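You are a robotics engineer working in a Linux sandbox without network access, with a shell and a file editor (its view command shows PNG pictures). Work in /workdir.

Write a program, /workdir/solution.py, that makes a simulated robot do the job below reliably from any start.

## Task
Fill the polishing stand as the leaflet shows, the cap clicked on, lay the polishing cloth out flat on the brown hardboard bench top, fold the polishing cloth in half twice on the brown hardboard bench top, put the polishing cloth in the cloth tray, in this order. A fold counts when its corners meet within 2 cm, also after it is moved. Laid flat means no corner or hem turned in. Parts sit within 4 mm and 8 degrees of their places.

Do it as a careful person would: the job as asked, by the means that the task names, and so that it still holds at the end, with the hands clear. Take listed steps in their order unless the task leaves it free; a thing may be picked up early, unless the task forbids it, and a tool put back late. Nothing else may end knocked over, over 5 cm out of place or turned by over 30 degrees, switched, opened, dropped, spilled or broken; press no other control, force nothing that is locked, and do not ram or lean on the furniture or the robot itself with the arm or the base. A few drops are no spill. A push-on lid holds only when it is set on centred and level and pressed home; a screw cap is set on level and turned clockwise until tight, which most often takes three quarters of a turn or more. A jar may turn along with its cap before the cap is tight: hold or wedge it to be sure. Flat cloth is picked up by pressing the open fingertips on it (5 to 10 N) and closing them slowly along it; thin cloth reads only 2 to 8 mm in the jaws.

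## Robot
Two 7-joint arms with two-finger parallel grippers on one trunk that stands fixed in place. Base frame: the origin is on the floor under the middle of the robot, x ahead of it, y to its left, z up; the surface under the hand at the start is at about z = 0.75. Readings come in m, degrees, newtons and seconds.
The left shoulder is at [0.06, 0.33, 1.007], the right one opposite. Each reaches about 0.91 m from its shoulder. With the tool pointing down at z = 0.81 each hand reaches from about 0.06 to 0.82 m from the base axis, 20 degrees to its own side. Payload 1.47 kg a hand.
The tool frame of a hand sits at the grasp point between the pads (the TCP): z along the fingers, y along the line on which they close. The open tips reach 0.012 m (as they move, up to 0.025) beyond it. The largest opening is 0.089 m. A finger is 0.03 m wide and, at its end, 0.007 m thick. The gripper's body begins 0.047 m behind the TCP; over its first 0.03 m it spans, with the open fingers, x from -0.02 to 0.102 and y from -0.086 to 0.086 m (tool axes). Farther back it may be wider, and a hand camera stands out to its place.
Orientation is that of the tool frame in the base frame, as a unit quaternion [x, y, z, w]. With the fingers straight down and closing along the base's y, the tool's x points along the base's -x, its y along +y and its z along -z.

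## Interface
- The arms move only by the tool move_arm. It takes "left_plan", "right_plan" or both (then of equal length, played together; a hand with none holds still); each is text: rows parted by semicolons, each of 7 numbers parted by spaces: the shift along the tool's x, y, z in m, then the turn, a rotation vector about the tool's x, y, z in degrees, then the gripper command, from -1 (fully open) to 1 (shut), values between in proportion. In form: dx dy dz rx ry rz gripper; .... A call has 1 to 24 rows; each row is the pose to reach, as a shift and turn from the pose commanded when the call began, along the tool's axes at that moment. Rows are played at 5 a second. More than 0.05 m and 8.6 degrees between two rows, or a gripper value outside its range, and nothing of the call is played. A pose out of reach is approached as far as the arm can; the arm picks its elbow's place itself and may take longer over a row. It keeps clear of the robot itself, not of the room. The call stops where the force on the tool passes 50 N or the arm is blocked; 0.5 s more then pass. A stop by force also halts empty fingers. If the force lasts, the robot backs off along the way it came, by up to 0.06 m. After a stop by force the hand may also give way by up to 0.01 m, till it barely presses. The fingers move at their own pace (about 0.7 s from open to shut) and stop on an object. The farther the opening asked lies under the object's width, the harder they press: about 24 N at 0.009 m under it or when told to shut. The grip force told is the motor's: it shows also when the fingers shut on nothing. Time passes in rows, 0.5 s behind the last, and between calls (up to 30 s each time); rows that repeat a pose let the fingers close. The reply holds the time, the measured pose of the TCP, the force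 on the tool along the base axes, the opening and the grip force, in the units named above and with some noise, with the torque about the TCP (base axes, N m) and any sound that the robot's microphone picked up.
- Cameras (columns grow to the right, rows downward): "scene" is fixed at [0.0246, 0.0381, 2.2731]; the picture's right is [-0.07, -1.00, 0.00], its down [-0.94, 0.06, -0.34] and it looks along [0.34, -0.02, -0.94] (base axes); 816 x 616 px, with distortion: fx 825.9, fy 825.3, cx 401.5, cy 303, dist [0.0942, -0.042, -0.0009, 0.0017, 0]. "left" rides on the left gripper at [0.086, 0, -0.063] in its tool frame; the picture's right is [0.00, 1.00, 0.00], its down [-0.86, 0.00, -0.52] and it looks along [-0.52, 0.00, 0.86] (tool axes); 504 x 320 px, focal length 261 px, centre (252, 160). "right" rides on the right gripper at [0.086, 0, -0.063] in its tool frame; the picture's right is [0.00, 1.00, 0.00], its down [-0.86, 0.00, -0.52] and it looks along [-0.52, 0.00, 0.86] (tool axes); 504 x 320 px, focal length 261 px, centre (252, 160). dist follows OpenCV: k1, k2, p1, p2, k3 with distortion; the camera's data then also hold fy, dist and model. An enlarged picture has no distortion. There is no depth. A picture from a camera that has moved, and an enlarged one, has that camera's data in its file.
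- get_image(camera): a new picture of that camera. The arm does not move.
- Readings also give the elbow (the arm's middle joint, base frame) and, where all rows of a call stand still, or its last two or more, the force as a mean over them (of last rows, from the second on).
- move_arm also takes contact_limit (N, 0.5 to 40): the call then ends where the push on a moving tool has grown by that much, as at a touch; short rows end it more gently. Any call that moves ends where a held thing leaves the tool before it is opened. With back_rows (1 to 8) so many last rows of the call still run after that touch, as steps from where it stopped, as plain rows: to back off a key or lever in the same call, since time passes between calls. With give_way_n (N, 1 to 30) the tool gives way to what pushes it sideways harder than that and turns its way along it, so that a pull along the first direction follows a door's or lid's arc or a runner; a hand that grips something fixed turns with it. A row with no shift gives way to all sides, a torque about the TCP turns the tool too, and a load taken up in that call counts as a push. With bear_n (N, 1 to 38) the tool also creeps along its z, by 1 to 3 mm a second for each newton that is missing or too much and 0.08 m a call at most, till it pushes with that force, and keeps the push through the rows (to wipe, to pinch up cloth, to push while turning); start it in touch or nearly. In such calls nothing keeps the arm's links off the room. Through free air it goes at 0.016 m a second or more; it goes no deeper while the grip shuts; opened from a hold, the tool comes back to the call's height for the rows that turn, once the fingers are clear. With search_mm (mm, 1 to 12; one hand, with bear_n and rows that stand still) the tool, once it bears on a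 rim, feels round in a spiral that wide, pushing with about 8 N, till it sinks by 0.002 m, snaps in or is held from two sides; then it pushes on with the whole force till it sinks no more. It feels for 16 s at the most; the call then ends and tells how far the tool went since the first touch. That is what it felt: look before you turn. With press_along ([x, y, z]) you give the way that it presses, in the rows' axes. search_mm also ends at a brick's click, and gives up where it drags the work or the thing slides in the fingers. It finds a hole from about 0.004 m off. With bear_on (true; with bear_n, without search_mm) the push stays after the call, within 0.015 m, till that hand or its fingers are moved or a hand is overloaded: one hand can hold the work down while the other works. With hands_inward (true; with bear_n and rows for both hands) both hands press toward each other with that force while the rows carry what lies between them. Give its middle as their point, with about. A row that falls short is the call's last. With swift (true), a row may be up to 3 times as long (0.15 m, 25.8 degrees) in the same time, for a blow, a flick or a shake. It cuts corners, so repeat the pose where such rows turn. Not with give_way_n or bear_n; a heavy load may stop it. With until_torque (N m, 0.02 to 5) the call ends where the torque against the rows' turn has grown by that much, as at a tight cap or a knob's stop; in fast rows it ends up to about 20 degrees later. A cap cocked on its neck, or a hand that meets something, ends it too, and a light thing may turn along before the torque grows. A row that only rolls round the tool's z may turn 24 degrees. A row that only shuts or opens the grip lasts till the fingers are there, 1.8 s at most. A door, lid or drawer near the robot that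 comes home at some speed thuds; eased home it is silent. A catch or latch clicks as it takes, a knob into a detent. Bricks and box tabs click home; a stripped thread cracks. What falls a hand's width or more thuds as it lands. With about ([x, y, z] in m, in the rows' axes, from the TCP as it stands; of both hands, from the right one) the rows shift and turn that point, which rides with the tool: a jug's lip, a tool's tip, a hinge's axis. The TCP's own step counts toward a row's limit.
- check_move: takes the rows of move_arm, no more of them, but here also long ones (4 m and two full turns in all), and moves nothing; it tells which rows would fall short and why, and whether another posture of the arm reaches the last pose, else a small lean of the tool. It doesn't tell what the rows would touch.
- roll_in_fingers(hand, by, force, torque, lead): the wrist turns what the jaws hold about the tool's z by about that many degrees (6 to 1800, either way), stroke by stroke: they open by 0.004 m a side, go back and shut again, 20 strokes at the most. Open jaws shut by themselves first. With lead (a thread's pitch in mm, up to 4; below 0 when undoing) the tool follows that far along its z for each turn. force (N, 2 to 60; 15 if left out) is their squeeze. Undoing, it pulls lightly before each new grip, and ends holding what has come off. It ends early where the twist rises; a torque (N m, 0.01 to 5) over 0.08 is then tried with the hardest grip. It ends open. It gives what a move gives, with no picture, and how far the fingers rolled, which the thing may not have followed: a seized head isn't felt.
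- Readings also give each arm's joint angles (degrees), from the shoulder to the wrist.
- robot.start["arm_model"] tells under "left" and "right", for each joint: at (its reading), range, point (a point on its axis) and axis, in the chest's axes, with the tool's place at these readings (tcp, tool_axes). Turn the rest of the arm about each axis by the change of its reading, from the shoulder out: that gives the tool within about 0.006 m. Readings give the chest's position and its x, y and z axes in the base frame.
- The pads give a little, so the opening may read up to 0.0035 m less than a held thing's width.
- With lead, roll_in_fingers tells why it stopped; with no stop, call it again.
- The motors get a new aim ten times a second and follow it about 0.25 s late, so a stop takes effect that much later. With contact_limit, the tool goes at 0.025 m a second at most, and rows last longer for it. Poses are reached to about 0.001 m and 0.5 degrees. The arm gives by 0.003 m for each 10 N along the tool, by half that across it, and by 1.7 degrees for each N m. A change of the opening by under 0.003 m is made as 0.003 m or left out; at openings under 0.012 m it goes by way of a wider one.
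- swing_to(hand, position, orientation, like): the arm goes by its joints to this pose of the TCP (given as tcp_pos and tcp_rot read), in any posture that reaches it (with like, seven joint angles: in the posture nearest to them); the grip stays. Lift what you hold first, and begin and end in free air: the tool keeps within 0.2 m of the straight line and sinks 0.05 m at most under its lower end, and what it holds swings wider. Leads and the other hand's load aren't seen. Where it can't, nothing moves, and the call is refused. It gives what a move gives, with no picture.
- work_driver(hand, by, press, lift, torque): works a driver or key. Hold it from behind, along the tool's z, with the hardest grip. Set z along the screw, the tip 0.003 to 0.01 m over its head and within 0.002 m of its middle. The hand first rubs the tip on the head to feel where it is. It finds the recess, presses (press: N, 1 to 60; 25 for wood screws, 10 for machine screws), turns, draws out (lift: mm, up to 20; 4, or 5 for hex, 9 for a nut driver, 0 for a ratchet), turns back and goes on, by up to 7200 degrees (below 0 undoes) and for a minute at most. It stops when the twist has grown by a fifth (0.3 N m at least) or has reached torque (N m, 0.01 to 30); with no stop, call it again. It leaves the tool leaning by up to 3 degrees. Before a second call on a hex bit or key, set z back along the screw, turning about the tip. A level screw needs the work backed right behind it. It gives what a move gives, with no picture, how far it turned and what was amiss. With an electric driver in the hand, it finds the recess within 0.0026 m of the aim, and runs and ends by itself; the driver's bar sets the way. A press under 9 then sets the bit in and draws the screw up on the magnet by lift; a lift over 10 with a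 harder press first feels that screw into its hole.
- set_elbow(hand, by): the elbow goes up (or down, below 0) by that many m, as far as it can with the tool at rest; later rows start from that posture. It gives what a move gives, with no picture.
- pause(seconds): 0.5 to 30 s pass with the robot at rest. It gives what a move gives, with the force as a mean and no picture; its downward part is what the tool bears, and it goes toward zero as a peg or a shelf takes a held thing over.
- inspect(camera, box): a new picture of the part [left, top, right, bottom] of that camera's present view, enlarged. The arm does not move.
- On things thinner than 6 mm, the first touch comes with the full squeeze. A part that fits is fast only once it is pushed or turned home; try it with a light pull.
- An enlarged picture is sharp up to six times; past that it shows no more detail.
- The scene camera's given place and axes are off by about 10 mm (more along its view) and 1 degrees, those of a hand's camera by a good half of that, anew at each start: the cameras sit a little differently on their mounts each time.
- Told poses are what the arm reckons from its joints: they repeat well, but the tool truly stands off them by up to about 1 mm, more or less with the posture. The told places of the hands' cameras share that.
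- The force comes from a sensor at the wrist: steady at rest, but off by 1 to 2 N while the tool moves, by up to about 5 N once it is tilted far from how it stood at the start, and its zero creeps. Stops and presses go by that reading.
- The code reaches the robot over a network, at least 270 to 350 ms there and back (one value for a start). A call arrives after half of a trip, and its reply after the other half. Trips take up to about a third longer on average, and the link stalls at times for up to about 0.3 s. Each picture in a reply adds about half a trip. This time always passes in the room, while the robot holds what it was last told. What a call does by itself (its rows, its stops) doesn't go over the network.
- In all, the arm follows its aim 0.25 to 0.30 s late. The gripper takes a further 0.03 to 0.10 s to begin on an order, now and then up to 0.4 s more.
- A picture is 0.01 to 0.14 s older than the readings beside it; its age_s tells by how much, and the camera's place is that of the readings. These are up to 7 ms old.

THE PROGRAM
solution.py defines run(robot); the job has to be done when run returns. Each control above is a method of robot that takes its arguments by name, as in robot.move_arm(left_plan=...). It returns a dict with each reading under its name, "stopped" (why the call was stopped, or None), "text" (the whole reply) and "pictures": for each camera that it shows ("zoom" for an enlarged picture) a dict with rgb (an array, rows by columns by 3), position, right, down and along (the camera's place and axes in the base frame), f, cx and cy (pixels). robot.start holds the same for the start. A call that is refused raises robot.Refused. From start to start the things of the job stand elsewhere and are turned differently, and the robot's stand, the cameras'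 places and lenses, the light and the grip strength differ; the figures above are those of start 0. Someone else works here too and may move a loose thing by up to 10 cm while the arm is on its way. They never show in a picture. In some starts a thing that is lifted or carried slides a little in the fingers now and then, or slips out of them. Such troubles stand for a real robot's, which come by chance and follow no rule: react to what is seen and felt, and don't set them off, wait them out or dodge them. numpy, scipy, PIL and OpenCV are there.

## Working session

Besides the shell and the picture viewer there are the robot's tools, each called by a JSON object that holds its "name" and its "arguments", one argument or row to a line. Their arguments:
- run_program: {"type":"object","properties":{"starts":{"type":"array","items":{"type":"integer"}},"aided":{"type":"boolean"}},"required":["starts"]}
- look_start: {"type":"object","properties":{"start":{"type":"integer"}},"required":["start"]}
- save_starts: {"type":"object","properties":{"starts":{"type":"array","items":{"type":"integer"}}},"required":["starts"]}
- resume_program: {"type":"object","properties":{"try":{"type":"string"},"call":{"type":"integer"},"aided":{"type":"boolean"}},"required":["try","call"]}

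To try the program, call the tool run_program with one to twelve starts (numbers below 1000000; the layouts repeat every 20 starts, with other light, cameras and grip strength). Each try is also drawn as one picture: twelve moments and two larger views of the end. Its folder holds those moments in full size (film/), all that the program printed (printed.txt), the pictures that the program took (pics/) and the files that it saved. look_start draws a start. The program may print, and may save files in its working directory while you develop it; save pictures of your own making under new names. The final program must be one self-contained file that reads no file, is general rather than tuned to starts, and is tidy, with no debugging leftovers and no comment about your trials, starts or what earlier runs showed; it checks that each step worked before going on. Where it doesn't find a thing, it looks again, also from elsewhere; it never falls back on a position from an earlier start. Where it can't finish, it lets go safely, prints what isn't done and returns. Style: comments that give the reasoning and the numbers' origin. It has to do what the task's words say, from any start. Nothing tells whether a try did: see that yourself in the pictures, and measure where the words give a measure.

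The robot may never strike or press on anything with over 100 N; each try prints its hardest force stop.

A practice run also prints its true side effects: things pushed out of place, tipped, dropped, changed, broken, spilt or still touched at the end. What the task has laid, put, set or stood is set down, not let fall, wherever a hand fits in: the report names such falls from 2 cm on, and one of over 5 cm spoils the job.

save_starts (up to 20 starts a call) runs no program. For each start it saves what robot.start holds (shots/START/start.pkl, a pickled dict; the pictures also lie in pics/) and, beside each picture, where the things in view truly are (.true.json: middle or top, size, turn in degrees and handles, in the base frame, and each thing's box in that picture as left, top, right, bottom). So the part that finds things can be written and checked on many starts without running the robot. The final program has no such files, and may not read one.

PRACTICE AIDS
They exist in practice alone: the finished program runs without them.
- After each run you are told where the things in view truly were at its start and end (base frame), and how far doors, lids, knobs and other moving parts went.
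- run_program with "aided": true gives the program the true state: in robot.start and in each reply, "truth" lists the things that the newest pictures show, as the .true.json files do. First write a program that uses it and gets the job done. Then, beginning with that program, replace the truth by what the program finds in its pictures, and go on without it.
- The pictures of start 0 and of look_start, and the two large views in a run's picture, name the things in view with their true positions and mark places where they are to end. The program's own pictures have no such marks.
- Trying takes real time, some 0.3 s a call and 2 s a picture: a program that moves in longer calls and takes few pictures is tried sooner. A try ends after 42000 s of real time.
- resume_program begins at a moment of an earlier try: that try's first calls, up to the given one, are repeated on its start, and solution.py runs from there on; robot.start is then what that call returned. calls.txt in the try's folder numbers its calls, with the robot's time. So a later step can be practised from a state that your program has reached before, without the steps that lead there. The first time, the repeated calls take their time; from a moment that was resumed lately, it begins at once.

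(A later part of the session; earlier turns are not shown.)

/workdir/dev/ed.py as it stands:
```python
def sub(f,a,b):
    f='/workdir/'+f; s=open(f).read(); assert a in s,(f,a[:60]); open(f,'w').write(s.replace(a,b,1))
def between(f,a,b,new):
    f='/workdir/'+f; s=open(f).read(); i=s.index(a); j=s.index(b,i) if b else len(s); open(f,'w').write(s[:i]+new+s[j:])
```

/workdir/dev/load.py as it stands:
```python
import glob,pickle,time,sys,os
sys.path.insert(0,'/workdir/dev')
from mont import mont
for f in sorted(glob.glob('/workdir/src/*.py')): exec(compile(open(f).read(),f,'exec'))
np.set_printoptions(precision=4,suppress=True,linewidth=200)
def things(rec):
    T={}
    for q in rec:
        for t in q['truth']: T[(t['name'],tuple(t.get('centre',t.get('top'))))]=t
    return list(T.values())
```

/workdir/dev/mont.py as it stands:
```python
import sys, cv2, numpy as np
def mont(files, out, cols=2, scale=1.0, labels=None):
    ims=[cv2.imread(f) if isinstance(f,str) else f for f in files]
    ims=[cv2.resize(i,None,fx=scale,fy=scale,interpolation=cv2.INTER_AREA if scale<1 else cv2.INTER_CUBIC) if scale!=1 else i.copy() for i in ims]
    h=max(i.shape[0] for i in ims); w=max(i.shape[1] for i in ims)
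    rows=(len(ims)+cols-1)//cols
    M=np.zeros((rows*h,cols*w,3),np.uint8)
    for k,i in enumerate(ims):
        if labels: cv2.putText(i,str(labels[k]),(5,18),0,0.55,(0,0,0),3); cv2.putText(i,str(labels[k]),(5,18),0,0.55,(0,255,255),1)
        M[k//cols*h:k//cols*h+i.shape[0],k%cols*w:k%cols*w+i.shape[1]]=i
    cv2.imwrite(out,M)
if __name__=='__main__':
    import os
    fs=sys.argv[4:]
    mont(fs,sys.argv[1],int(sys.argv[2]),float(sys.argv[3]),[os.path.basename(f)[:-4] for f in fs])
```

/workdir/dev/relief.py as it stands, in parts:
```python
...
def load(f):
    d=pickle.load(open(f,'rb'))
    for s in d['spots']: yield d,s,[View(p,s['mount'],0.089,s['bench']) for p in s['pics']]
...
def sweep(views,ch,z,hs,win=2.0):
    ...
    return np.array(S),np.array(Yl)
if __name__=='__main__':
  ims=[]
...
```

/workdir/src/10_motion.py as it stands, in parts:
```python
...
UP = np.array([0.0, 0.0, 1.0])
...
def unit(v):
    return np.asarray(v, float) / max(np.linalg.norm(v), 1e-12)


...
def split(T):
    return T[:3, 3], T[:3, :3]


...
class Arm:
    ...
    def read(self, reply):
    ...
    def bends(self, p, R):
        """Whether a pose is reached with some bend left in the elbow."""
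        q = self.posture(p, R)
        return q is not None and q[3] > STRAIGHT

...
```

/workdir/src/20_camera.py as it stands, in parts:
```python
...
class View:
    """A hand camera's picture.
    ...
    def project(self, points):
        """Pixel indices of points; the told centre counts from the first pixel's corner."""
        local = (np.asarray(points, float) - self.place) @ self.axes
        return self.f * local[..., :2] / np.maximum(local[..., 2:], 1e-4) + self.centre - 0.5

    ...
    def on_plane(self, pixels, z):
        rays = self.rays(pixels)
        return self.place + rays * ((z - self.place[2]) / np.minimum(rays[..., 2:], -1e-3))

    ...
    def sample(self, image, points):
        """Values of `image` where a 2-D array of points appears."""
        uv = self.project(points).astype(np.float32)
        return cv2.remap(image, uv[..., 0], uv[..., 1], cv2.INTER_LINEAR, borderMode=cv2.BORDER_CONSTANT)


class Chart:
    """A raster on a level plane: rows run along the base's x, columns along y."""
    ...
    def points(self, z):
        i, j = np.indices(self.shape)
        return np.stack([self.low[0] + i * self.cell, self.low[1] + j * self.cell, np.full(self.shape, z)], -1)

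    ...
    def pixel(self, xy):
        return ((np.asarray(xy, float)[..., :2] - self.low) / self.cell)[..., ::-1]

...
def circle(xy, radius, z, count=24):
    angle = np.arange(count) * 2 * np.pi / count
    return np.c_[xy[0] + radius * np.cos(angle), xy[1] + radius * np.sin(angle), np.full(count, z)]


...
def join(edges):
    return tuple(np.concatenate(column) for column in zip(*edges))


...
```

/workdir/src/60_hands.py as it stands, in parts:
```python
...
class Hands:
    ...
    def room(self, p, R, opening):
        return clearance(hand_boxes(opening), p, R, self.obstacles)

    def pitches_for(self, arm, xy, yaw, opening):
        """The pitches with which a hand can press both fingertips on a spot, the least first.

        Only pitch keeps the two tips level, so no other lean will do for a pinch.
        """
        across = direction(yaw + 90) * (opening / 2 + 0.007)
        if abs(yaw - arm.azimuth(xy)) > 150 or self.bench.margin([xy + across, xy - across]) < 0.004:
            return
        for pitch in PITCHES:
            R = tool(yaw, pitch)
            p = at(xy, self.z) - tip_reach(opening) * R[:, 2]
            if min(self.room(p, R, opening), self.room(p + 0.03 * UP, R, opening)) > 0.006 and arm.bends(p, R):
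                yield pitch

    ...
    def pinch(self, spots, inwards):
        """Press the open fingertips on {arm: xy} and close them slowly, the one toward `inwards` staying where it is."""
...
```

View /workdir/runs/103_start152/film.png

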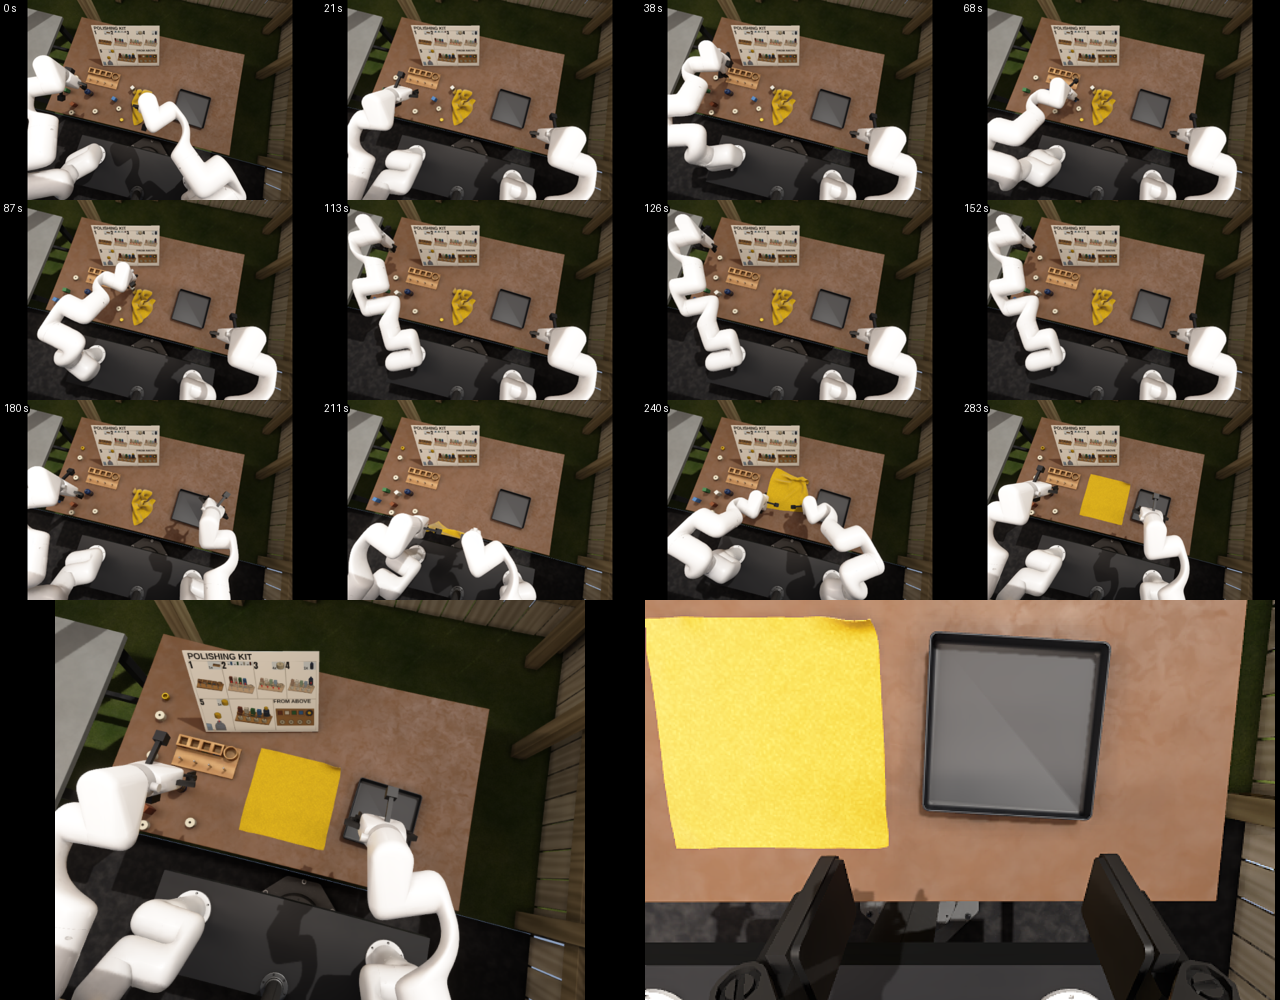

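```bash
cd /workdir && python3 - <<'EOF'
import pickle,glob
for f in sorted(glob.glob('runs/103_start*/rec.pkl')):
    rec=pickle.load(open(f,'rb')); last=None; out=[]
    for q in rec:
        for t in q['truth']:
            if t['name']=='cloth tray':
                c=t['centre']
                if last is None or abs(c[0]-last[0])+abs(c[1]-last[1])>0.004: out.append((q['n'],c[:2])); last=c
    print(f[14:17],out)
EOF
awk '/^LOOK/{n++} n>=39' runs/103_start146/log.txt | grep -v TRUE | cut -c1-120 | head -40; python3 dev/mont.py /tmp/a.png 5 0.5 $(ls runs/103_start146/top_{39,40,41,42,43,44,45,46,47,48}_*.png 2>/dev/null)
```

```text
140 [(4, [0.58, -0.373])]
141 [(4, [0.428, -0.293])]
142 [(4, [0.493, -0.309])]
143 [(4, [0.542, -0.213])]
144 [(4, [0.619, -0.285])]
145 [(4, [0.486, -0.284])]
146 [(8, [0.621, -0.076]), (809, [0.404, 0.11]), (824, [0.432, 0.151]), (839, [0.427, 0.138]), (853, [0.427, 0.144]), (879, [0.43, 0.137])]
147 [(4, [0.414, -0.181])]
148 [(4, [0.46, -0.071])]
150 [(4, [0.639, -0.374])]
151 [(4, [0.563, -0.327])]
152 [(4, [0.52, -0.229])]
LOOK carry t=1646 n=690 r=65 area 0.269 sides 164 158 164 160 diag 231 226 box 166 165 wav 2 whole True flat False flaws
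  GAPS carry #39 half False quarter True [ 2.  3.  4. 10. 10. 12.] xy [0. 3. 3. 6. 6. 8.]
RESULT skew -0.3 out L-1 R6 sense 1 squeezes 1 pinch 8.4 lift 8.4 mid 8.0 last 8.4 GAP 12 ok True #39 call 674
   differs 0.01 0.01
LOOK ruck t=1677 n=706 r=66 area 0.267 sides 160 158 163 156 diag 227 224 box 166 164 wav 5 whole True flat False flaws 
  GAPS ruck #40 half False quarter True [ 2. 15. 17. 24. 25. 26.] xy [ 1.  9.  9. 19. 25. 26.]
RUCK stack set 4 z [ 5.  6. 13.  3.] -> [ 6.  4. 18.  4.] gap 12 -> 26 xy 8 -> 26 #40
LOOK again t=1686 n=714 r=66 area 0.267 sides 165 157 164 156 diag 230 224 box 167 164 wav 3 whole True flat False flaws
  gather left [0.3917 0.3656] 46.422386933927335 0
   differs 0.01 0.01
   landed l h 3.4 F 8
   pinch l w 12.8
LOOK gather t=1720 n=727 r=67 area 0.282 sides 205 148 133 228 diag 329 136 box 326 130 wav 27 whole True flat False fla
  no way to spread
  gather left [0.6613 0.2224] 71.55736975369483 0
   differs 0.04 0.05
   landed l h 5.1 F 6
   pinch l w 2.7
LOOK gather t=1764 n=740 r=68 area 0.314 sides 206 151 227 120 diag 215 288 box 278 156 wav 34 whole True flat False fla
  no way to spread
   differs 0.01 0.00
   swivelled left -19 [0. 0.] None [-0.8 -0.8  5.2]
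LOOK swivel t=1792 n=752 r=69 area 0.351 sides 185 151 225 158 diag 201 301 box 292 156 wav 40 whole True flat False fla
  GAPS swivel #44 half False quarter False [ 76.  85. 111. 112. 182. 222.] xy [ 75.  85. 110. 112. 182. 222.]
  no way to spread
  gather left [0.6438 0.1879] 53.99537511023123 0
   differs 0.01 0.00
   landed l h 1.5 F 8
   pinch l w 3.6
LOOK gather t=1840 n=767 r=70 area 0.271 sides 293 109 265 73 diag 301 284 box 348 117 wav 45 whole True flat False flaw
  spread sense -1 angle 93 stuck 0 edge 0 [30.4618 23.4232] [ 0. 18.] [0.3753 0.2196] [0.5858 0.2306] deep [10, 31]
   differs 0.00 0.03
   landed l h 2.3 F 8 r h 10.2 F 4
   pinch l w 2.4 r w 6.4
   taut at 221 pull 2.0 w 2.4 4.0
   laid None 0.0024 0.004
LOOK spread t=1880 n=781 r=72 area 0.326 sides 170 181 314 177 diag 247 328 box 179 322 wav 66 whole True flat False fla
  spread sense 1 angle -8 stuck 0 edge 1 [-116.8433  103.7871] [0. 0.] [0.4027 0.3308] [0.365 0.059] deep [-3, 13]
   differs 0.04 0.02
   landed l h 3.1 F 7 r h 3.7 F 6
```

View /tmp/a.png

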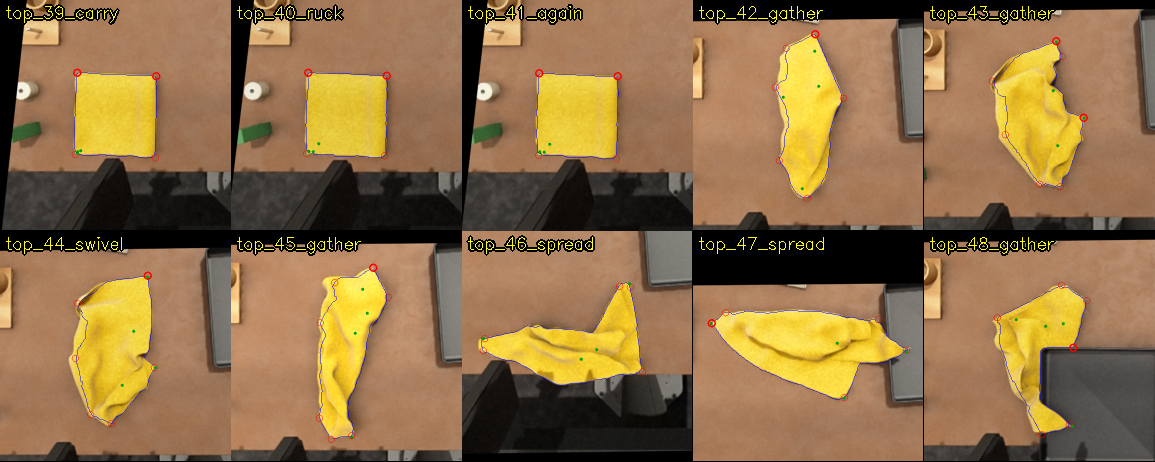

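```bash
cd /workdir && cat > /tmp/e.py <<'EOF'
exec(open('/workdir/dev/ed.py').read())
sub('src/60_hands.py','''        Only pitch keeps the two tips level, so no other lean will do for a pinch.
''','''        Only pitch keeps the two tips level, so no other lean will do for a pinch. The fingers
        need room all the way to shut, or they might take the tray's wall between them.
''')
sub('src/60_hands.py','''            if min(self.room(p, R, opening), self.room(p + 0.03 * UP, R, opening)) > 0.006 and arm.bends(p, R):''',
'''            poses = [(p, opening), (p + 0.03 * UP, opening), (p + 0.01 * UP, opening / 2), (p + 0.01 * UP, 0.0)]
            if all(self.room(place, R, width) > 0.006 for place, width in poses) and arm.bends(p, R):''')
EOF
python3 /tmp/e.py; cat > dev/relm.py <<'EOF'
"""relm.py out kind zmin zmax first count: the three views of kept spots, rectified, with the true tips"""
import sys
exec(open('/workdir/dev/relief.py').read().split("if __name__")[0])
out,kinds,lo,hi,first,count=sys.argv[1],sys.argv[2].split(','),*map(int,sys.argv[3:7]); ims=[]; n=0
for f in sorted(glob.glob('/workdir/runs/103_start*/rel_*.pkl')):
    if not any(k in f for k in kinds): continue
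    for s in pickle.load(open(f,'rb'))['spots']:
        d=pickle.load(open(f,'rb')); near=[q for q in d['C'] if np.linalg.norm(q[:2]-s['xy'])<0.08]
        if not near or not lo<=1000*max(q[2] for q in near)-750<hi: continue
        n+=1
        if not first<n<=first+count: continue
        views=[View(p,s['mount'],0.089,s['bench']) for p in s['pics']]
        m=s['xy']+0.01*unit(d['middle']-s['xy']); z=d['z']; ch=Chart(m-0.03,m+0.03,0.0004); hs=np.arange(-0.004,0.04,0.001)
        S,Yl=sweep(views,ch,z,hs); S=S*(Yl>0.5); H=hs[S.argmax(0)]; conf=S.max(0)
        im=cv2.applyColorMap(np.clip(H/0.032*255,0,255).astype(np.uint8),cv2.COLORMAP_TURBO); im[conf<0.3]=0
        for q in near: cv2.circle(im,tuple(ch.pixel(q[:2]).round().astype(int).tolist()),2,(255,255,255),-1)
        row=[]
        for v in views:
            rgb=v.sample(v.rgb,ch.points(z+0.008))[...,::-1].copy()
            for q in near: cv2.circle(rgb,tuple(ch.pixel(v.on_plane(v.project(q),z+0.008)[:2]).round().astype(int).tolist()),1,(255,0,0),-1)
            row.append(rgb[::-1,::-1][:150,:150])
        im=np.ascontiguousarray(np.hstack(row+[im[::-1,::-1][:150,:150]])); cv2.putText(im,f.split('start')[1].replace('.pkl','').replace('/rel','')+'  '+' '.join('%.0f'%(1000*q[2]-750) for q in near)+(' G%.0f'%(1000*spatial.distance.pdist(near).max()) if len(near)>1 else ''),(2,12),0,0.45,(255,255,255),1); ims.append(im)
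print(n)
while len(ims)%2: ims.append(np.zeros_like(ims[0]))
cv2.imwrite(out,np.vstack([np.hstack(ims[i:i+2]) for i in range(0,len(ims),2)]))
EOF
python3 dev/relm.py /tmp/a.png flat 13 99 0 14
```

```text
Traceback (most recent call last):
  File "/workdir/dev/relm.py", line 8, in <module>
    d=pickle.load(open(f,'rb')); near=[q for q in d['C'] if np.linalg.norm(q[:2]-s['xy'])<0.08]
                                                  ~^^^^^
TypeError: 'NoneType' object is not iterable
```

View /tmp/a.png

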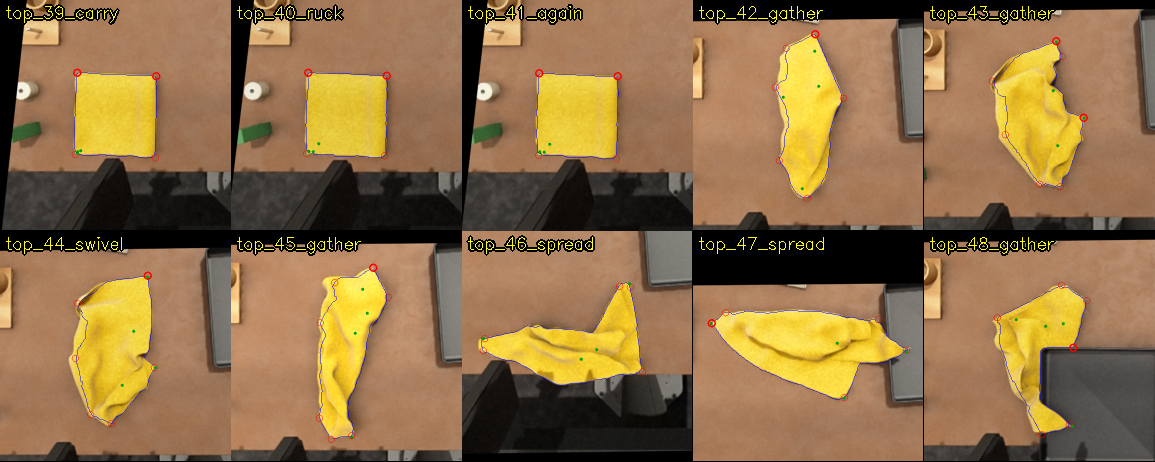

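```bash
cd /workdir && rm runs/103_start152/rel_03_flat.pkl; python3 dev/relm.py /tmp/a.png flat 13 99 0 14
```

```text
22
```

View /tmp/a.png

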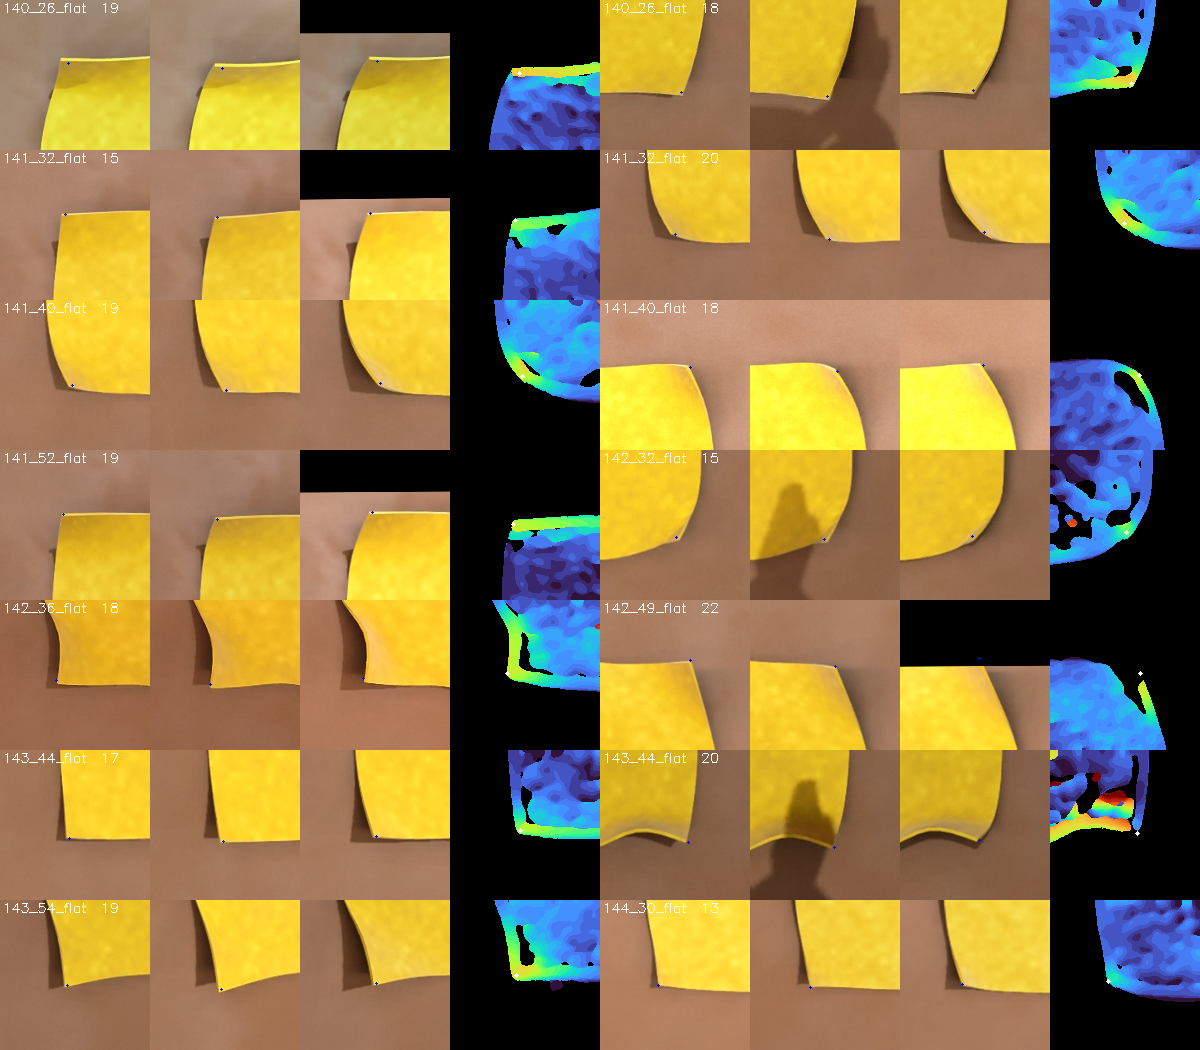

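```bash
cd /workdir; wc -l src/*.py; cat src/90_run.py; cat src/70_cloth.py
```

```text
   458 src/10_motion.py
   303 src/20_camera.py
   279 src/30_shapes.py
    63 src/35_bench.py
   248 src/40_kit.py
   459 src/42_fill.py
   146 src/50_outline.py
   229 src/60_hands.py
   217 src/70_cloth.py
   224 src/72_flatten.py
   219 src/74_fold.py
    98 src/76_stow.py
    61 src/90_run.py
  3004 total
# ----------------------------------------------------------------------------
# The job
# ----------------------------------------------------------------------------

STEPS = ["filling the stand", "laying the cloth flat", "folding it twice", "putting it in the tray"]


class Job:
    """The steps in their order; `done` counts those that have been seen to have worked."""

    def __init__(self, robot):
        self.rig, self.bench = Rig(robot), Bench()
        self.done = 0

    def fill_stand(self):
        """Returns the kit with all parts in the stand."""
        rig = self.rig
        rig.swing(rig.right, at(rig.right.shoulder + [0.29, -0.02], 1.1), tool(0))
        kit = Kit(rig, self.bench)
        kit.begin()
        Filler(kit).fill()
        self.done = 1
        return kit

    def do_cloth(self, kit):
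        """Lay out, fold and put away; a fold that is or comes undone is begun again from the flat cloth."""
        place = Workplace(self.rig, self.bench, kit.stand, kit.rigid())
        place.begin()
        spreader, folder, stower = Spreader(place), Folder(place), Stower(place)
        for _ in range(5):
            self.done = 1
            outline = spreader.flatten()
            self.done = 2
            folded = folder.once(outline)
            folded = folded and folder.again(*folded)
            if folded:
                self.done = 3
                if stower.put_away(*folded):
                    self.done = 4
                    return
        raise Trouble("the cloth does not stay folded")

    def clear_hands(self):
        """Set down whatever a hand still holds, and take both up out of the way."""
        rig = self.rig
        for arm in rig.arms:
            if arm.grip < 0.002 < arm.width:
                rig.go(arm, at(arm.p, self.bench.z), step=0.005, contact_limit=3)
                rig.set_grip(arm, min(arm.width + 0.02, OPEN), 2)
            rig.go(arm, arm.drawn_in(at(arm.p, max(arm.p[2], self.bench.z + 0.2)), arm.R), step=0.02)
        for arm in rig.arms:
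            rig.park(arm)


def run(robot):
    job = Job(robot)
    try:
        job.do_cloth(job.fill_stand())
    except (Trouble, robot.Refused) as trouble:
        print("Stopped because %s. Not done: %s." % (trouble, ", ".join(STEPS[job.done:])))
    job.clear_hands()
# ----------------------------------------------------------------------------
# The cloth's place of work
# ----------------------------------------------------------------------------

# Camera x, y from the stand's, yaw and pitch for looking over the right arm's side.
TRAY_SURVEY = [(0.42, -0.35, 60, 25), (0.50, -0.45, 95, 10), (0.56, -0.45, 15, 38), (0.47, -0.60, 0, 27),
               (0.54, -0.75, -25, 38), (0.50, -0.75, -70, 10)]
RUCK = [0.008, 0.05, 0.025, 1]


class Workplace:
    """The free part of the bench between the stand and the tray, and the cloth on it."""

    def __init__(self, rig, bench, stand, standing):
        self.rig, self.bench, self.z = rig, bench, bench.z
        self.left, self.right = rig.arms
        self.stand, self.standing = stand, standing
        self.hands = Hands(rig, bench, standing)
        self.tray = self.fixtures = self.site = None

    def begin(self):
        """Calibrate the right camera, find the tray and choose where to work."""
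        self.rig.park(self.left)
        self.search_tray()
        self.choose_site()

    def search_tray(self):
        for turned in (0, 15, -15):
            views = self.rig.views_from(self.right, [
                camera_pose([x, self.stand.T[1, 3] + y, self.z + SURVEY_HEIGHT - 0.04 * (k % 2)], yaw + turned, pitch)
                for k, (x, y, yaw, pitch) in enumerate(TRAY_SURVEY)], self.z + 0.25)
            mount, _, agreed = fit_mount(views, self.z, 0.0003)
            log("right mount", mount, agreed)  #D
            if agreed >= 30:
                self.right.mount = mount
            for view in views:
                view.correct(self.right.mount)
            self.bench.add(views)
            if self.find_tray(views):
                return
        raise Trouble("the tray was not found")

    def look_at_tray(self):
        """Find the tray anew, as it may have been moved; returns the outline of the cloth in or near it."""
        self.rig.park(self.left)
        for _ in range(2):
            centre = self.tray.T[:2, 3]
            views = self.rig.views_from(self.right, [
                camera_pose(at(centre + side * 0.06 * Y - 0.02 * X, self.z + 0.4), 0, 27) for side in (1, -1)], self.z + 0.2)
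            if self.find_tray(views):
                break
            self.search_tray()
        return Outline(views, Chart(centre - 0.42, centre + 0.42, 0.001), self.z + TRAY_FLOOR)

    def beyond_tray(self, points):
        """How far places lie outside the tray's floor; below zero inside."""
        return np.abs((points - self.tray.T[:2, 3]) @ self.tray.T[:2, :2]).max(axis=-1) - (TRAY_HALF - 0.004)

    def find_tray(self, views):
        beside = self.bench.chart.points(0)[..., 1] < self.stand.T[1, 3] - 0.3
        T, rating = find_fixture(TRAY, [view.besides("yellow") for view in views],
                                 self.bench.chart, self.z, self.bench.top * beside)
        log("tray", T[:2, 3], heading(T[:, 0]), rating)  #D
        if rating > 0.25:
            self.tray = Thing(TRAY, T)
            walls = [polyline(rectangle([0, 0], half, half, z), 0.004)[0]
                     for half in (TRAY_HALF, TRAY_HALF - 0.004) for z in np.linspace(0.002, TRAY_TOP, 6)]
            walls = moved(T, np.concatenate(walls))
            self.hands.obstacles = np.concatenate([self.standing, walls])
            self.fixtures = spatial.cKDTree(np.concatenate([self.stand.cloud, walls])[:, :2])
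        return rating > 0.25

    def choose_site(self):
        """The middle of the square in which the flat cloth has the most room and is best within reach."""
        things = [self.stand.cloud[::5], self.tray.cloud[::20], self.bench.leaflet[self.bench.leaflet[:, 2] < self.z + 0.02]]

        def merit(xy):
            corners = rectangle(xy, SIDE / 2, SIDE / 2, 0)[:, :2]
            reach = [np.linalg.norm(corner - arm.shoulder) for corner, arm in
                     zip(corners, (self.right, self.right, self.left, self.left))]
            stand, tray, leaflet = [np.abs(points[:, :2] - xy).max(axis=1).min() - SIDE / 2 for points in things]
            margins = np.array([self.bench.margin(corners) - 0.015, stand - 0.005, tray, leaflet + 0.01,
                                min(reach) - 0.19, 0.77 - max(reach)])
            return -np.exp(-margins / 0.015).sum()

        middle = self.stand.T[:2, 3] + [-0.09, -0.335]
        self.site = max((middle + offset for offset in itertools.product(np.arange(-0.05, 0.06, 0.01),
                                                                         np.arange(-0.06, 0.06, 0.005))), key=merit)
        log("site", self.site, self.site - middle, merit(self.site))  #D

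    @property
    def edge(self):
        """The x of the bench's front edge."""
        return next(x for x in np.arange(self.site[0], 0, -0.002) if self.bench.margin([x, self.site[1]]) < 0.002)

    def look(self):
        """The cloth's outline from both hands' cameras; they move if it is not all in view."""
        centre = self.site
        for arm in self.rig.arms:
            self.rig.unwind(arm)
        for aside in (None, (0, 0), (0, -0.15), (0, 0.15), (0.1, 0), (0, 0)):
            self.rig.travel({arm: (*camera_pose(at(centre + side * 0.14 * Y, self.z + 0.45), 0, 24), OPEN)
                             for arm, side in ((self.left, 1), (self.right, -1))}, self.z + CROSSING + 0.03, ROW_STEP)
            outline = Outline([self.rig.look(arm) for arm in self.rig.arms],
                              Chart(centre - 0.42, centre + 0.42, 0.001), self.z)
            found = outline.area > 0.08 * SIDE ** 2
            if found and (outline.whole or aside is not None):
                return outline
            centre = np.clip(outline.middle, self.site - 0.15, self.site + 0.15) if found else self.site + (aside or 0)
        raise Trouble("the cloth was not found")

    def close_views(self, arm, spots):
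        """Enlarged views of each spot from where a hand's camera is and from two places beside that."""
        start, outward = arm.p, Y if arm is self.left else -Y
        views = []
        for shift in (0 * X, 0.07 * X + 0.06 * outward, 0.13 * outward - 0.03 * X):
            if shift.any():
                self.rig.go(arm, start + at(shift, 0), step=0.03)
            views.append([self.rig.zoom(arm, at(xy, self.z + 0.01)) for xy in spots])
        return list(zip(*views))

    def ruck(self, outline, tip, out, level):
        """Bend a curled-up corner the other way by pushing it up into an arch; pressing alone does not undo a curl.

        `tip` is where it belongs, `out` the way it points and `level` the height it would lie at.
        """
        rig, hands = self.rig, self.hands
        inset, opening, closed, reopen = RUCK
        spot = tip - (inset + opening / 2) * out
        run_in = spot - 0.015 * out
        options = []
        for arm, side in itertools.product(rig.arms, (90, -90)):
            twist = wrap(heading(out) + side - arm.azimuth(spot))
            yaw = arm.azimuth(spot) + twist
            pitches = set.intersection(*[set(hands.pitches_for(arm, xy, yaw, opening)) for xy in (spot, run_in)])
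            options += [(abs(pitch) / 15 + np.linalg.norm(spot - arm.shoulder) + abs(twist) / 500, arm, tool(yaw, pitch))
                        for pitch in pitches]
        if not options:
            log("  no way to ruck")  #D
            return
        _, arm, R = min(options, key=lambda option: option[0])

        def pose(xy, height, width=opening):
            p = at(xy - tip_reach(width) * R[:2, 2], 0)
            return at(p, height - lowest(finger_boxes(width), p, R)), R, width

        rig.park(rig.other(arm))
        rig.travel({arm: pose(run_in, self.z + POISED)}, self.z + CROSSING, ROW_STEP)
        # Coming in low from behind lays a steep tip outward; from above it might be turned in.
        if (self.in_place(outline, {arm: spot}) and not
                rig.follow({arm: [pose(xy, level + 0.004) for xy in (run_in, spot)]}, 0.01, onward=True)):
            rig.stay([arm], 6, onward=True, bear_n=PRESS)
            level = lowest(finger_boxes(opening), arm.p, arm.R)
            widths = [*np.linspace(opening, closed, 6)[1:], closed] + reopen * [*np.linspace(closed, opening, 6)[1:], opening]
            rig.follow({arm: [pose(spot - out * (opening - width) / 2, level, width) for width in widths]},
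                       onward=True, bear_n=PRESS)
        hands.withdraw([arm])

    def in_place(self, outline, spots):
        """Whether the cloth still lies under the hands as it was seen; someone may have moved it."""
        arm = max(spots, key=lambda arm: arm is self.right)
        lost, gained = outline.differs(self.rig.look(arm), spots[arm], self.z)
        log("   differs %.2f %.2f" % (lost, gained))  #D
        return lost < 0.15

    def poise(self, outline, stance, opening):
        """Go over a stance; returns {arm: xy} to come down on, or nothing if the cloth is not there."""
        spots = dict(zip(self.rig.arms, stance.spots))
        stop = self.hands.glide(self.hands.approach(stance), 0.04, opening)
        log("   poised", stop) if stop else None  #D
        return spots if not stop and self.in_place(outline, spots) else {}

    def run_up(self, last, toward, longest):
        """How far behind the hands' last stance hanging cloth can come down on the bare bench."""
        hem = np.linspace(*last.but(half=last.half + 0.03).spots, 20)
        for far in np.arange(longest, 0, -0.005):
            line = hem - far * toward
            if self.bench.margin(line) > 0.01 and self.fixtures.query(line)[0].min() > 0.005:
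                return far
        return 0.0

    def align(self, outline, side, goal, spot):
        """Bring the folded cloth to a spot, with the side that faces about `side` toward `goal`.

        Returns its outline and that side's direction then.
        """
        for _ in range(4):
            middle, side, _, _ = outline.axes(side)
            by = wrap(heading(goal) - heading(side))
            if abs(by) < 10 and np.linalg.norm(middle - spot) < 0.02:
                break
            side = goal if self.swivel(outline, by, spot) else side
            outline = self.look()
        return outline, side

    def swivel(self, outline, by, spot):
        """Turn the cloth under one hand's open fingertips and slide it to a spot; False if it was not there."""
        rig, hands, start = self.rig, self.hands, outline.box.mean(axis=0)
        radius = np.linalg.norm(outline.points - start, axis=1).max()
        # It turns where its corners pass the stand and the tray and stay on the bench.
        pivot = max((self.site + offset for offset in itertools.product(np.arange(-0.06, 0.065, 0.01), repeat=2)),
                    key=lambda xy: min(self.fixtures.query(xy)[0], self.bench.margin(xy) + 0.01, radius + 0.015)
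                    - 0.05 * np.linalg.norm(xy - self.site))
        arm = min(rig.arms, key=lambda arm: np.linalg.norm(self.site - arm.shoulder))
        short = min(outline.box[1] - outline.box[0], outline.box[2] - outline.box[1], key=np.linalg.norm)
        easy = arm.azimuth(start) - by / 2
        yaw = easy + wrap(heading(short) - easy, 180)
        rig.park(rig.other(arm))
        rig.travel({arm: (at(start, self.z + POISED), tool(yaw), OPEN)}, self.z + CROSSING)
        landed = self.in_place(outline, {arm: start}) and hands.land({arm: start}, 2 * SLIDE)
        if landed:
            way = [(pivot, 0), (pivot, by), (spot, by)]
            stop = rig.follow({arm: [(at(xy, arm.p[2]), tool(yaw + turned), None) for xy, turned in way]}, 0.01,
                              onward=True, bear_n=2 * SLIDE)
            log("   swivelled", arm.name, "%.0f" % by, pivot - self.site, stop, arm.force)  #D
        hands.withdraw([arm])
        return landed
```

```bash
cd /workdir; cat exp/c2.py; cat dev/relief.py; cat dev/relm.py
```

```text
import random
class Late(Exception): pass
LIMIT=80
SETS=[[0.008,0.05,0.025,1],[0.008,0.035,0.013,0],[0.005,0.035,0.018,0],[0.008,0.05,0.02,0],[0.005,0.045,0.015,1]]
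_watch=watch
def gaps(C): return np.sort(spatial.distance.pdist(C))*1000
def watch(s,o):
    tag=Watch.tag; _watch(s,o); Watch.o=o
    if Watch.C is not None and tag in('drape','carry','swivel','stow','ruck') and o.share<0.62:
        Watch.gap=gaps(Watch.C)[-1]
        log('  GAPS',tag,'#%d'%Watch.n,'half',o.is_folded(1),'quarter',o.is_folded(2),gaps(Watch.C).round(),'xy',gaps(Watch.C[:,:2]).round())
    if (time.time()-T0)/60>LIMIT and tag in('spread','gather','pull','brush'): raise Late()
    return o
tagged(Workplace,'ruck')
def keep(c,o,spots,tag,arm=None):
    """enlarged triples with the truth"""
    out=[]
    for a in [arm] if arm else c.rig.arms:
        mine=[xy for xy in spots if arm or (xy[1]>o.middle[1])==(a is c.left)]
        if mine:
            for xy,views in zip(mine,c.close_views(a,mine)):
                out.append(dict(xy=xy,arm=a.name,mount=a.mount,bench=a.bench,pics=[dict(rgb=v.rgb,f=v.f,cx=v.centre[0],cy=v.centre[1],position=v.told_place,right=v.told_axes[:,0],down=v.told_axes[:,1],along=v.told_axes[:,2]) for v in views]))
    dump('rel_%02d_%s'%(Watch.n,tag),dict(spots=out,z=c.z,C=Watch.C,box=o.box,points=o.points,middle=o.box.mean(0)))
def uncurl(c,o):
    keep(c,o,list(o.quad),'flat')
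    for k in range(4):
        for _ in range(2):
            C=Watch.C; h=C[k,2]-c.z
            if h<0.0105 or not o.is_flat(0.02): break
            out=unit(C[k,:2]-o.box.mean(0)); i=random.randrange(len(SETS)); RUCK[:]=SETS[i]
            c.ruck(o,C[k,:2]+out*h*h/0.045,out,c.z+THICKNESS); o=c.look(); N=Watch.C
            log('RUCK flat set',i,'corner',k,'z %.0f -> %.0f'%(1000*h,1000*(N[k,2]-c.z)),'d %.0f'%(1000*(N[k,:2]-C[k,:2])@out),'flat',o.is_flat(),'#%d'%Watch.n)
            keep(c,o,[min(o.quad,key=lambda xy:np.linalg.norm(xy-N[k,:2]))],'rucked')
    return o
def settle(c,o,heart,look,level,tag,arm=None):
    for k in range(3):
        apex=min(o.box,key=lambda xy:xy@heart); keep(c,o,[apex],tag,arm); C=Watch.C
        if k==2 or C[:,2].max()-level<0.013 or gaps(C[:,:2])[-1]>25: break
        out=unit(apex-o.box.mean(0)); i=random.randrange(len(SETS)); RUCK[:]=SETS[i]; g=Watch.gap
        c.ruck(o,apex-0.003*out,out,level+4*THICKNESS); Watch.tag='stow' if arm else 'ruck'; o=look(); N=Watch.C
        log('RUCK',tag,'set',i,'z',(1000*(C[:,2]-level)).round(),'->',(1000*(N[:,2]-level)).round(),'gap %.0f -> %.0f'%(g,Watch.gap),'xy %.0f -> %.0f'%(gaps(C[:,:2])[-1],gaps(N[:,:2])[-1]),'#%d'%Watch.n)
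    return o
def fold_spy(s,tag,arm,o,goal,ahead):
    Watch.w.append('%s %.1f'%(tag,1000*arm.width))
Folder.spy=fold_spy
def run(robot):
    import traceback
    n=start_no(robot); rig=Rig(record(robot)); stowed=False; loose=None; random.seed(n)
    try:
        c=cloth_only(rig); sp,f,st=Spreader(c),Folder(c),Stower(c)
        for cycle in range(20):
            t=rig.reply['clock']; k=Watch.n
            o=sp.flatten(loose); log('FLAT cycle',cycle,'steps',Watch.n-k,'took %.0f'%(rig.reply['clock']-t),'call',rig.robot.n)
            o=uncurl(c,o); loose=None
            if not o.is_flat(0.02): log('RESULT ruck spoiled'); continue
            skew=f.skew(o); C0=Watch.C.copy(); o=f.once(o); loose=-X
            if not o: log('RESULT drape failed'); continue
            keep(c,o,sorted(o.box,key=lambda xy:xy[0])[:2],'half')
            C=Watch.C; m,crease,_,_=o.axes(X); order=np.argsort(C0[:,0]); top,bottom=order[:2],order[2:]
            out=[1000*((C[bottom,:2]@v).max()-(C[top,:2]@v).max()) for v in(left_of(crease),-left_of(crease))]
            sense=-1 if skew>0 else 1
            Watch.w=[]; call=rig.robot.n; r=f.again(o,sense)
            log('RESULT skew %.1f out L%.0f R%.0f sense %d squeezes 1'%(1000*skew,*out,sense),*Watch.w,'GAP %.0f'%Watch.gap,'ok',bool(r),'#%d'%Watch.n,'call',call)
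            loose=-r[1] if r else unit(sense*Y-X)
            if r:
                o=settle(c,*r,c.look,c.z,'stack')
                if Watch.gap<25 and not stowed and o.is_folded(2):
                    stowed=True; ok=st.put_away(o,r[1]); log('STOWED',ok,'GAP %.0f'%Watch.gap); loose=None
                    if ok: o=Watch.o; settle(c,o,unit(o.box.mean(0)-Watch.C[:,:2].mean(0)),c.look_at_tray,c.z+TRAY_FLOOR,'tray',c.right)
    except Exception:
        log(traceback.format_exc())
    log('end',rig.reply['clock'],'cpu %.0f real %.0f'%(time.process_time(),(time.time()-T0)/60)); dump('rec',REC)
"""relief.py out cols files: height maps of the kept triples"""
import sys
exec(open('/workdir/dev/load.py').read())
def load(f):
    d=pickle.load(open(f,'rb'))
    for s in d['spots']: yield d,s,[View(p,s['mount'],0.089,s['bench']) for p in s['pics']]
def blur(x,s): return cv2.GaussianBlur(x,(0,0),s)
def sweep(views,ch,z,hs,win=2.0):
    G=[]
    for v in views:
        px=v.f/np.linalg.norm(v.place-at(ch.low,z))/1000
        g=np.log(v.rgb.astype(np.float32)+8).mean(axis=2); g=blur(g,0.4*px)-blur(g,2*px); G.append(g/np.sqrt(blur(g*g,1.5*px)+1e-6))
    S=[];Yl=[]
    for h in hs:
        P=ch.points(z+h); A=[v.sample(g,P) for v,g in zip(views,G)]
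        Yl.append(np.min([v.sample(v.mask('yellow'),P) for v in views],axis=0))
        S.append(blur(sum(a*b for a,b in itertools.combinations(A,2))/3,win*0.001/ch.cell))
    return np.array(S),np.array(Yl)
if __name__=='__main__':
  ims=[]
  for f in sys.argv[3:]:
   for d,s,views in load(f):
    m=s['xy']+0.012*unit(d['middle']-s['xy']); z=d['z']; ch=Chart(m-0.035,m+0.035,0.0004); hs=np.arange(-0.004,0.04,0.001)
    S,Yl=sweep(views,ch,z,hs); S=S*(Yl>0.5); H=hs[S.argmax(0)]; conf=S.max(0)
    im=cv2.applyColorMap(np.clip(H/0.032*255,0,255).astype(np.uint8),cv2.COLORMAP_TURBO); im[conf<0.3]=0
    near=[q for q in d['C'] if np.linalg.norm(q[:2]-m)<0.08]
    for q in near: cv2.circle(im,tuple(ch.pixel(q[:2]).round().astype(int).tolist()),2,(255,255,255),-1)
    rgb=views[0].sample(views[0].rgb,ch.points(z+0.002))[...,::-1]
    im=np.ascontiguousarray(np.hstack([rgb[::-1,::-1],im[::-1,::-1]])); cv2.putText(im,f.split('start')[1].replace('.pkl','').replace('/rel','')+'  '+' '.join('%.0f'%(1000*q[2]-750) for q in near),(2,12),0,0.45,(255,255,255),1); ims.append(im[:175,:350])
  cols=int(sys.argv[2])
  while len(ims)%cols: ims.append(np.zeros_like(ims[0]))
  cv2.imwrite(sys.argv[1],np.vstack([np.hstack(ims[i:i+cols]) for i in range(0,len(ims),cols)]))
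"""relm.py out kind zmin zmax first count: the three views of kept spots, rectified, with the true tips"""
import sys
exec(open('/workdir/dev/relief.py').read().split("if __name__")[0])
out,kinds,lo,hi,first,count=sys.argv[1],sys.argv[2].split(','),*map(int,sys.argv[3:7]); ims=[]; n=0
for f in sorted(glob.glob('/workdir/runs/103_start*/rel_*.pkl')):
    if not any(k in f for k in kinds): continue
    for s in pickle.load(open(f,'rb'))['spots']:
        d=pickle.load(open(f,'rb')); near=[q for q in d['C'] if np.linalg.norm(q[:2]-s['xy'])<0.08]
        if not near or not lo<=1000*max(q[2] for q in near)-750<hi: continue
        n+=1
        if not first<n<=first+count: continue
        views=[View(p,s['mount'],0.089,s['bench']) for p in s['pics']]
        m=s['xy']+0.01*unit(d['middle']-s['xy']); z=d['z']; ch=Chart(m-0.03,m+0.03,0.0004); hs=np.arange(-0.004,0.04,0.001)
        S,Yl=sweep(views,ch,z,hs); S=S*(Yl>0.5); H=hs[S.argmax(0)]; conf=S.max(0)
        im=cv2.applyColorMap(np.clip(H/0.032*255,0,255).astype(np.uint8),cv2.COLORMAP_TURBO); im[conf<0.3]=0
        for q in near: cv2.circle(im,tuple(ch.pixel(q[:2]).round().astype(int).tolist()),2,(255,255,255),-1)
        row=[]
        for v in views:
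            rgb=v.sample(v.rgb,ch.points(z+0.008))[...,::-1].copy()
            for q in near: cv2.circle(rgb,tuple(ch.pixel(v.on_plane(v.project(q),z+0.008)[:2]).round().astype(int).tolist()),1,(255,0,0),-1)
            row.append(rgb[::-1,::-1][:150,:150])
        im=np.ascontiguousarray(np.hstack(row+[im[::-1,::-1][:150,:150]])); cv2.putText(im,f.split('start')[1].replace('.pkl','').replace('/rel','')+'  '+' '.join('%.0f'%(1000*q[2]-750) for q in near)+(' G%.0f'%(1000*spatial.distance.pdist(near).max()) if len(near)>1 else ''),(2,12),0,0.45,(255,255,255),1); ims.append(im)
print(n)
while len(ims)%2: ims.append(np.zeros_like(ims[0]))
cv2.imwrite(out,np.vstack([np.hstack(ims[i:i+2]) for i in range(0,len(ims),2)]))
```

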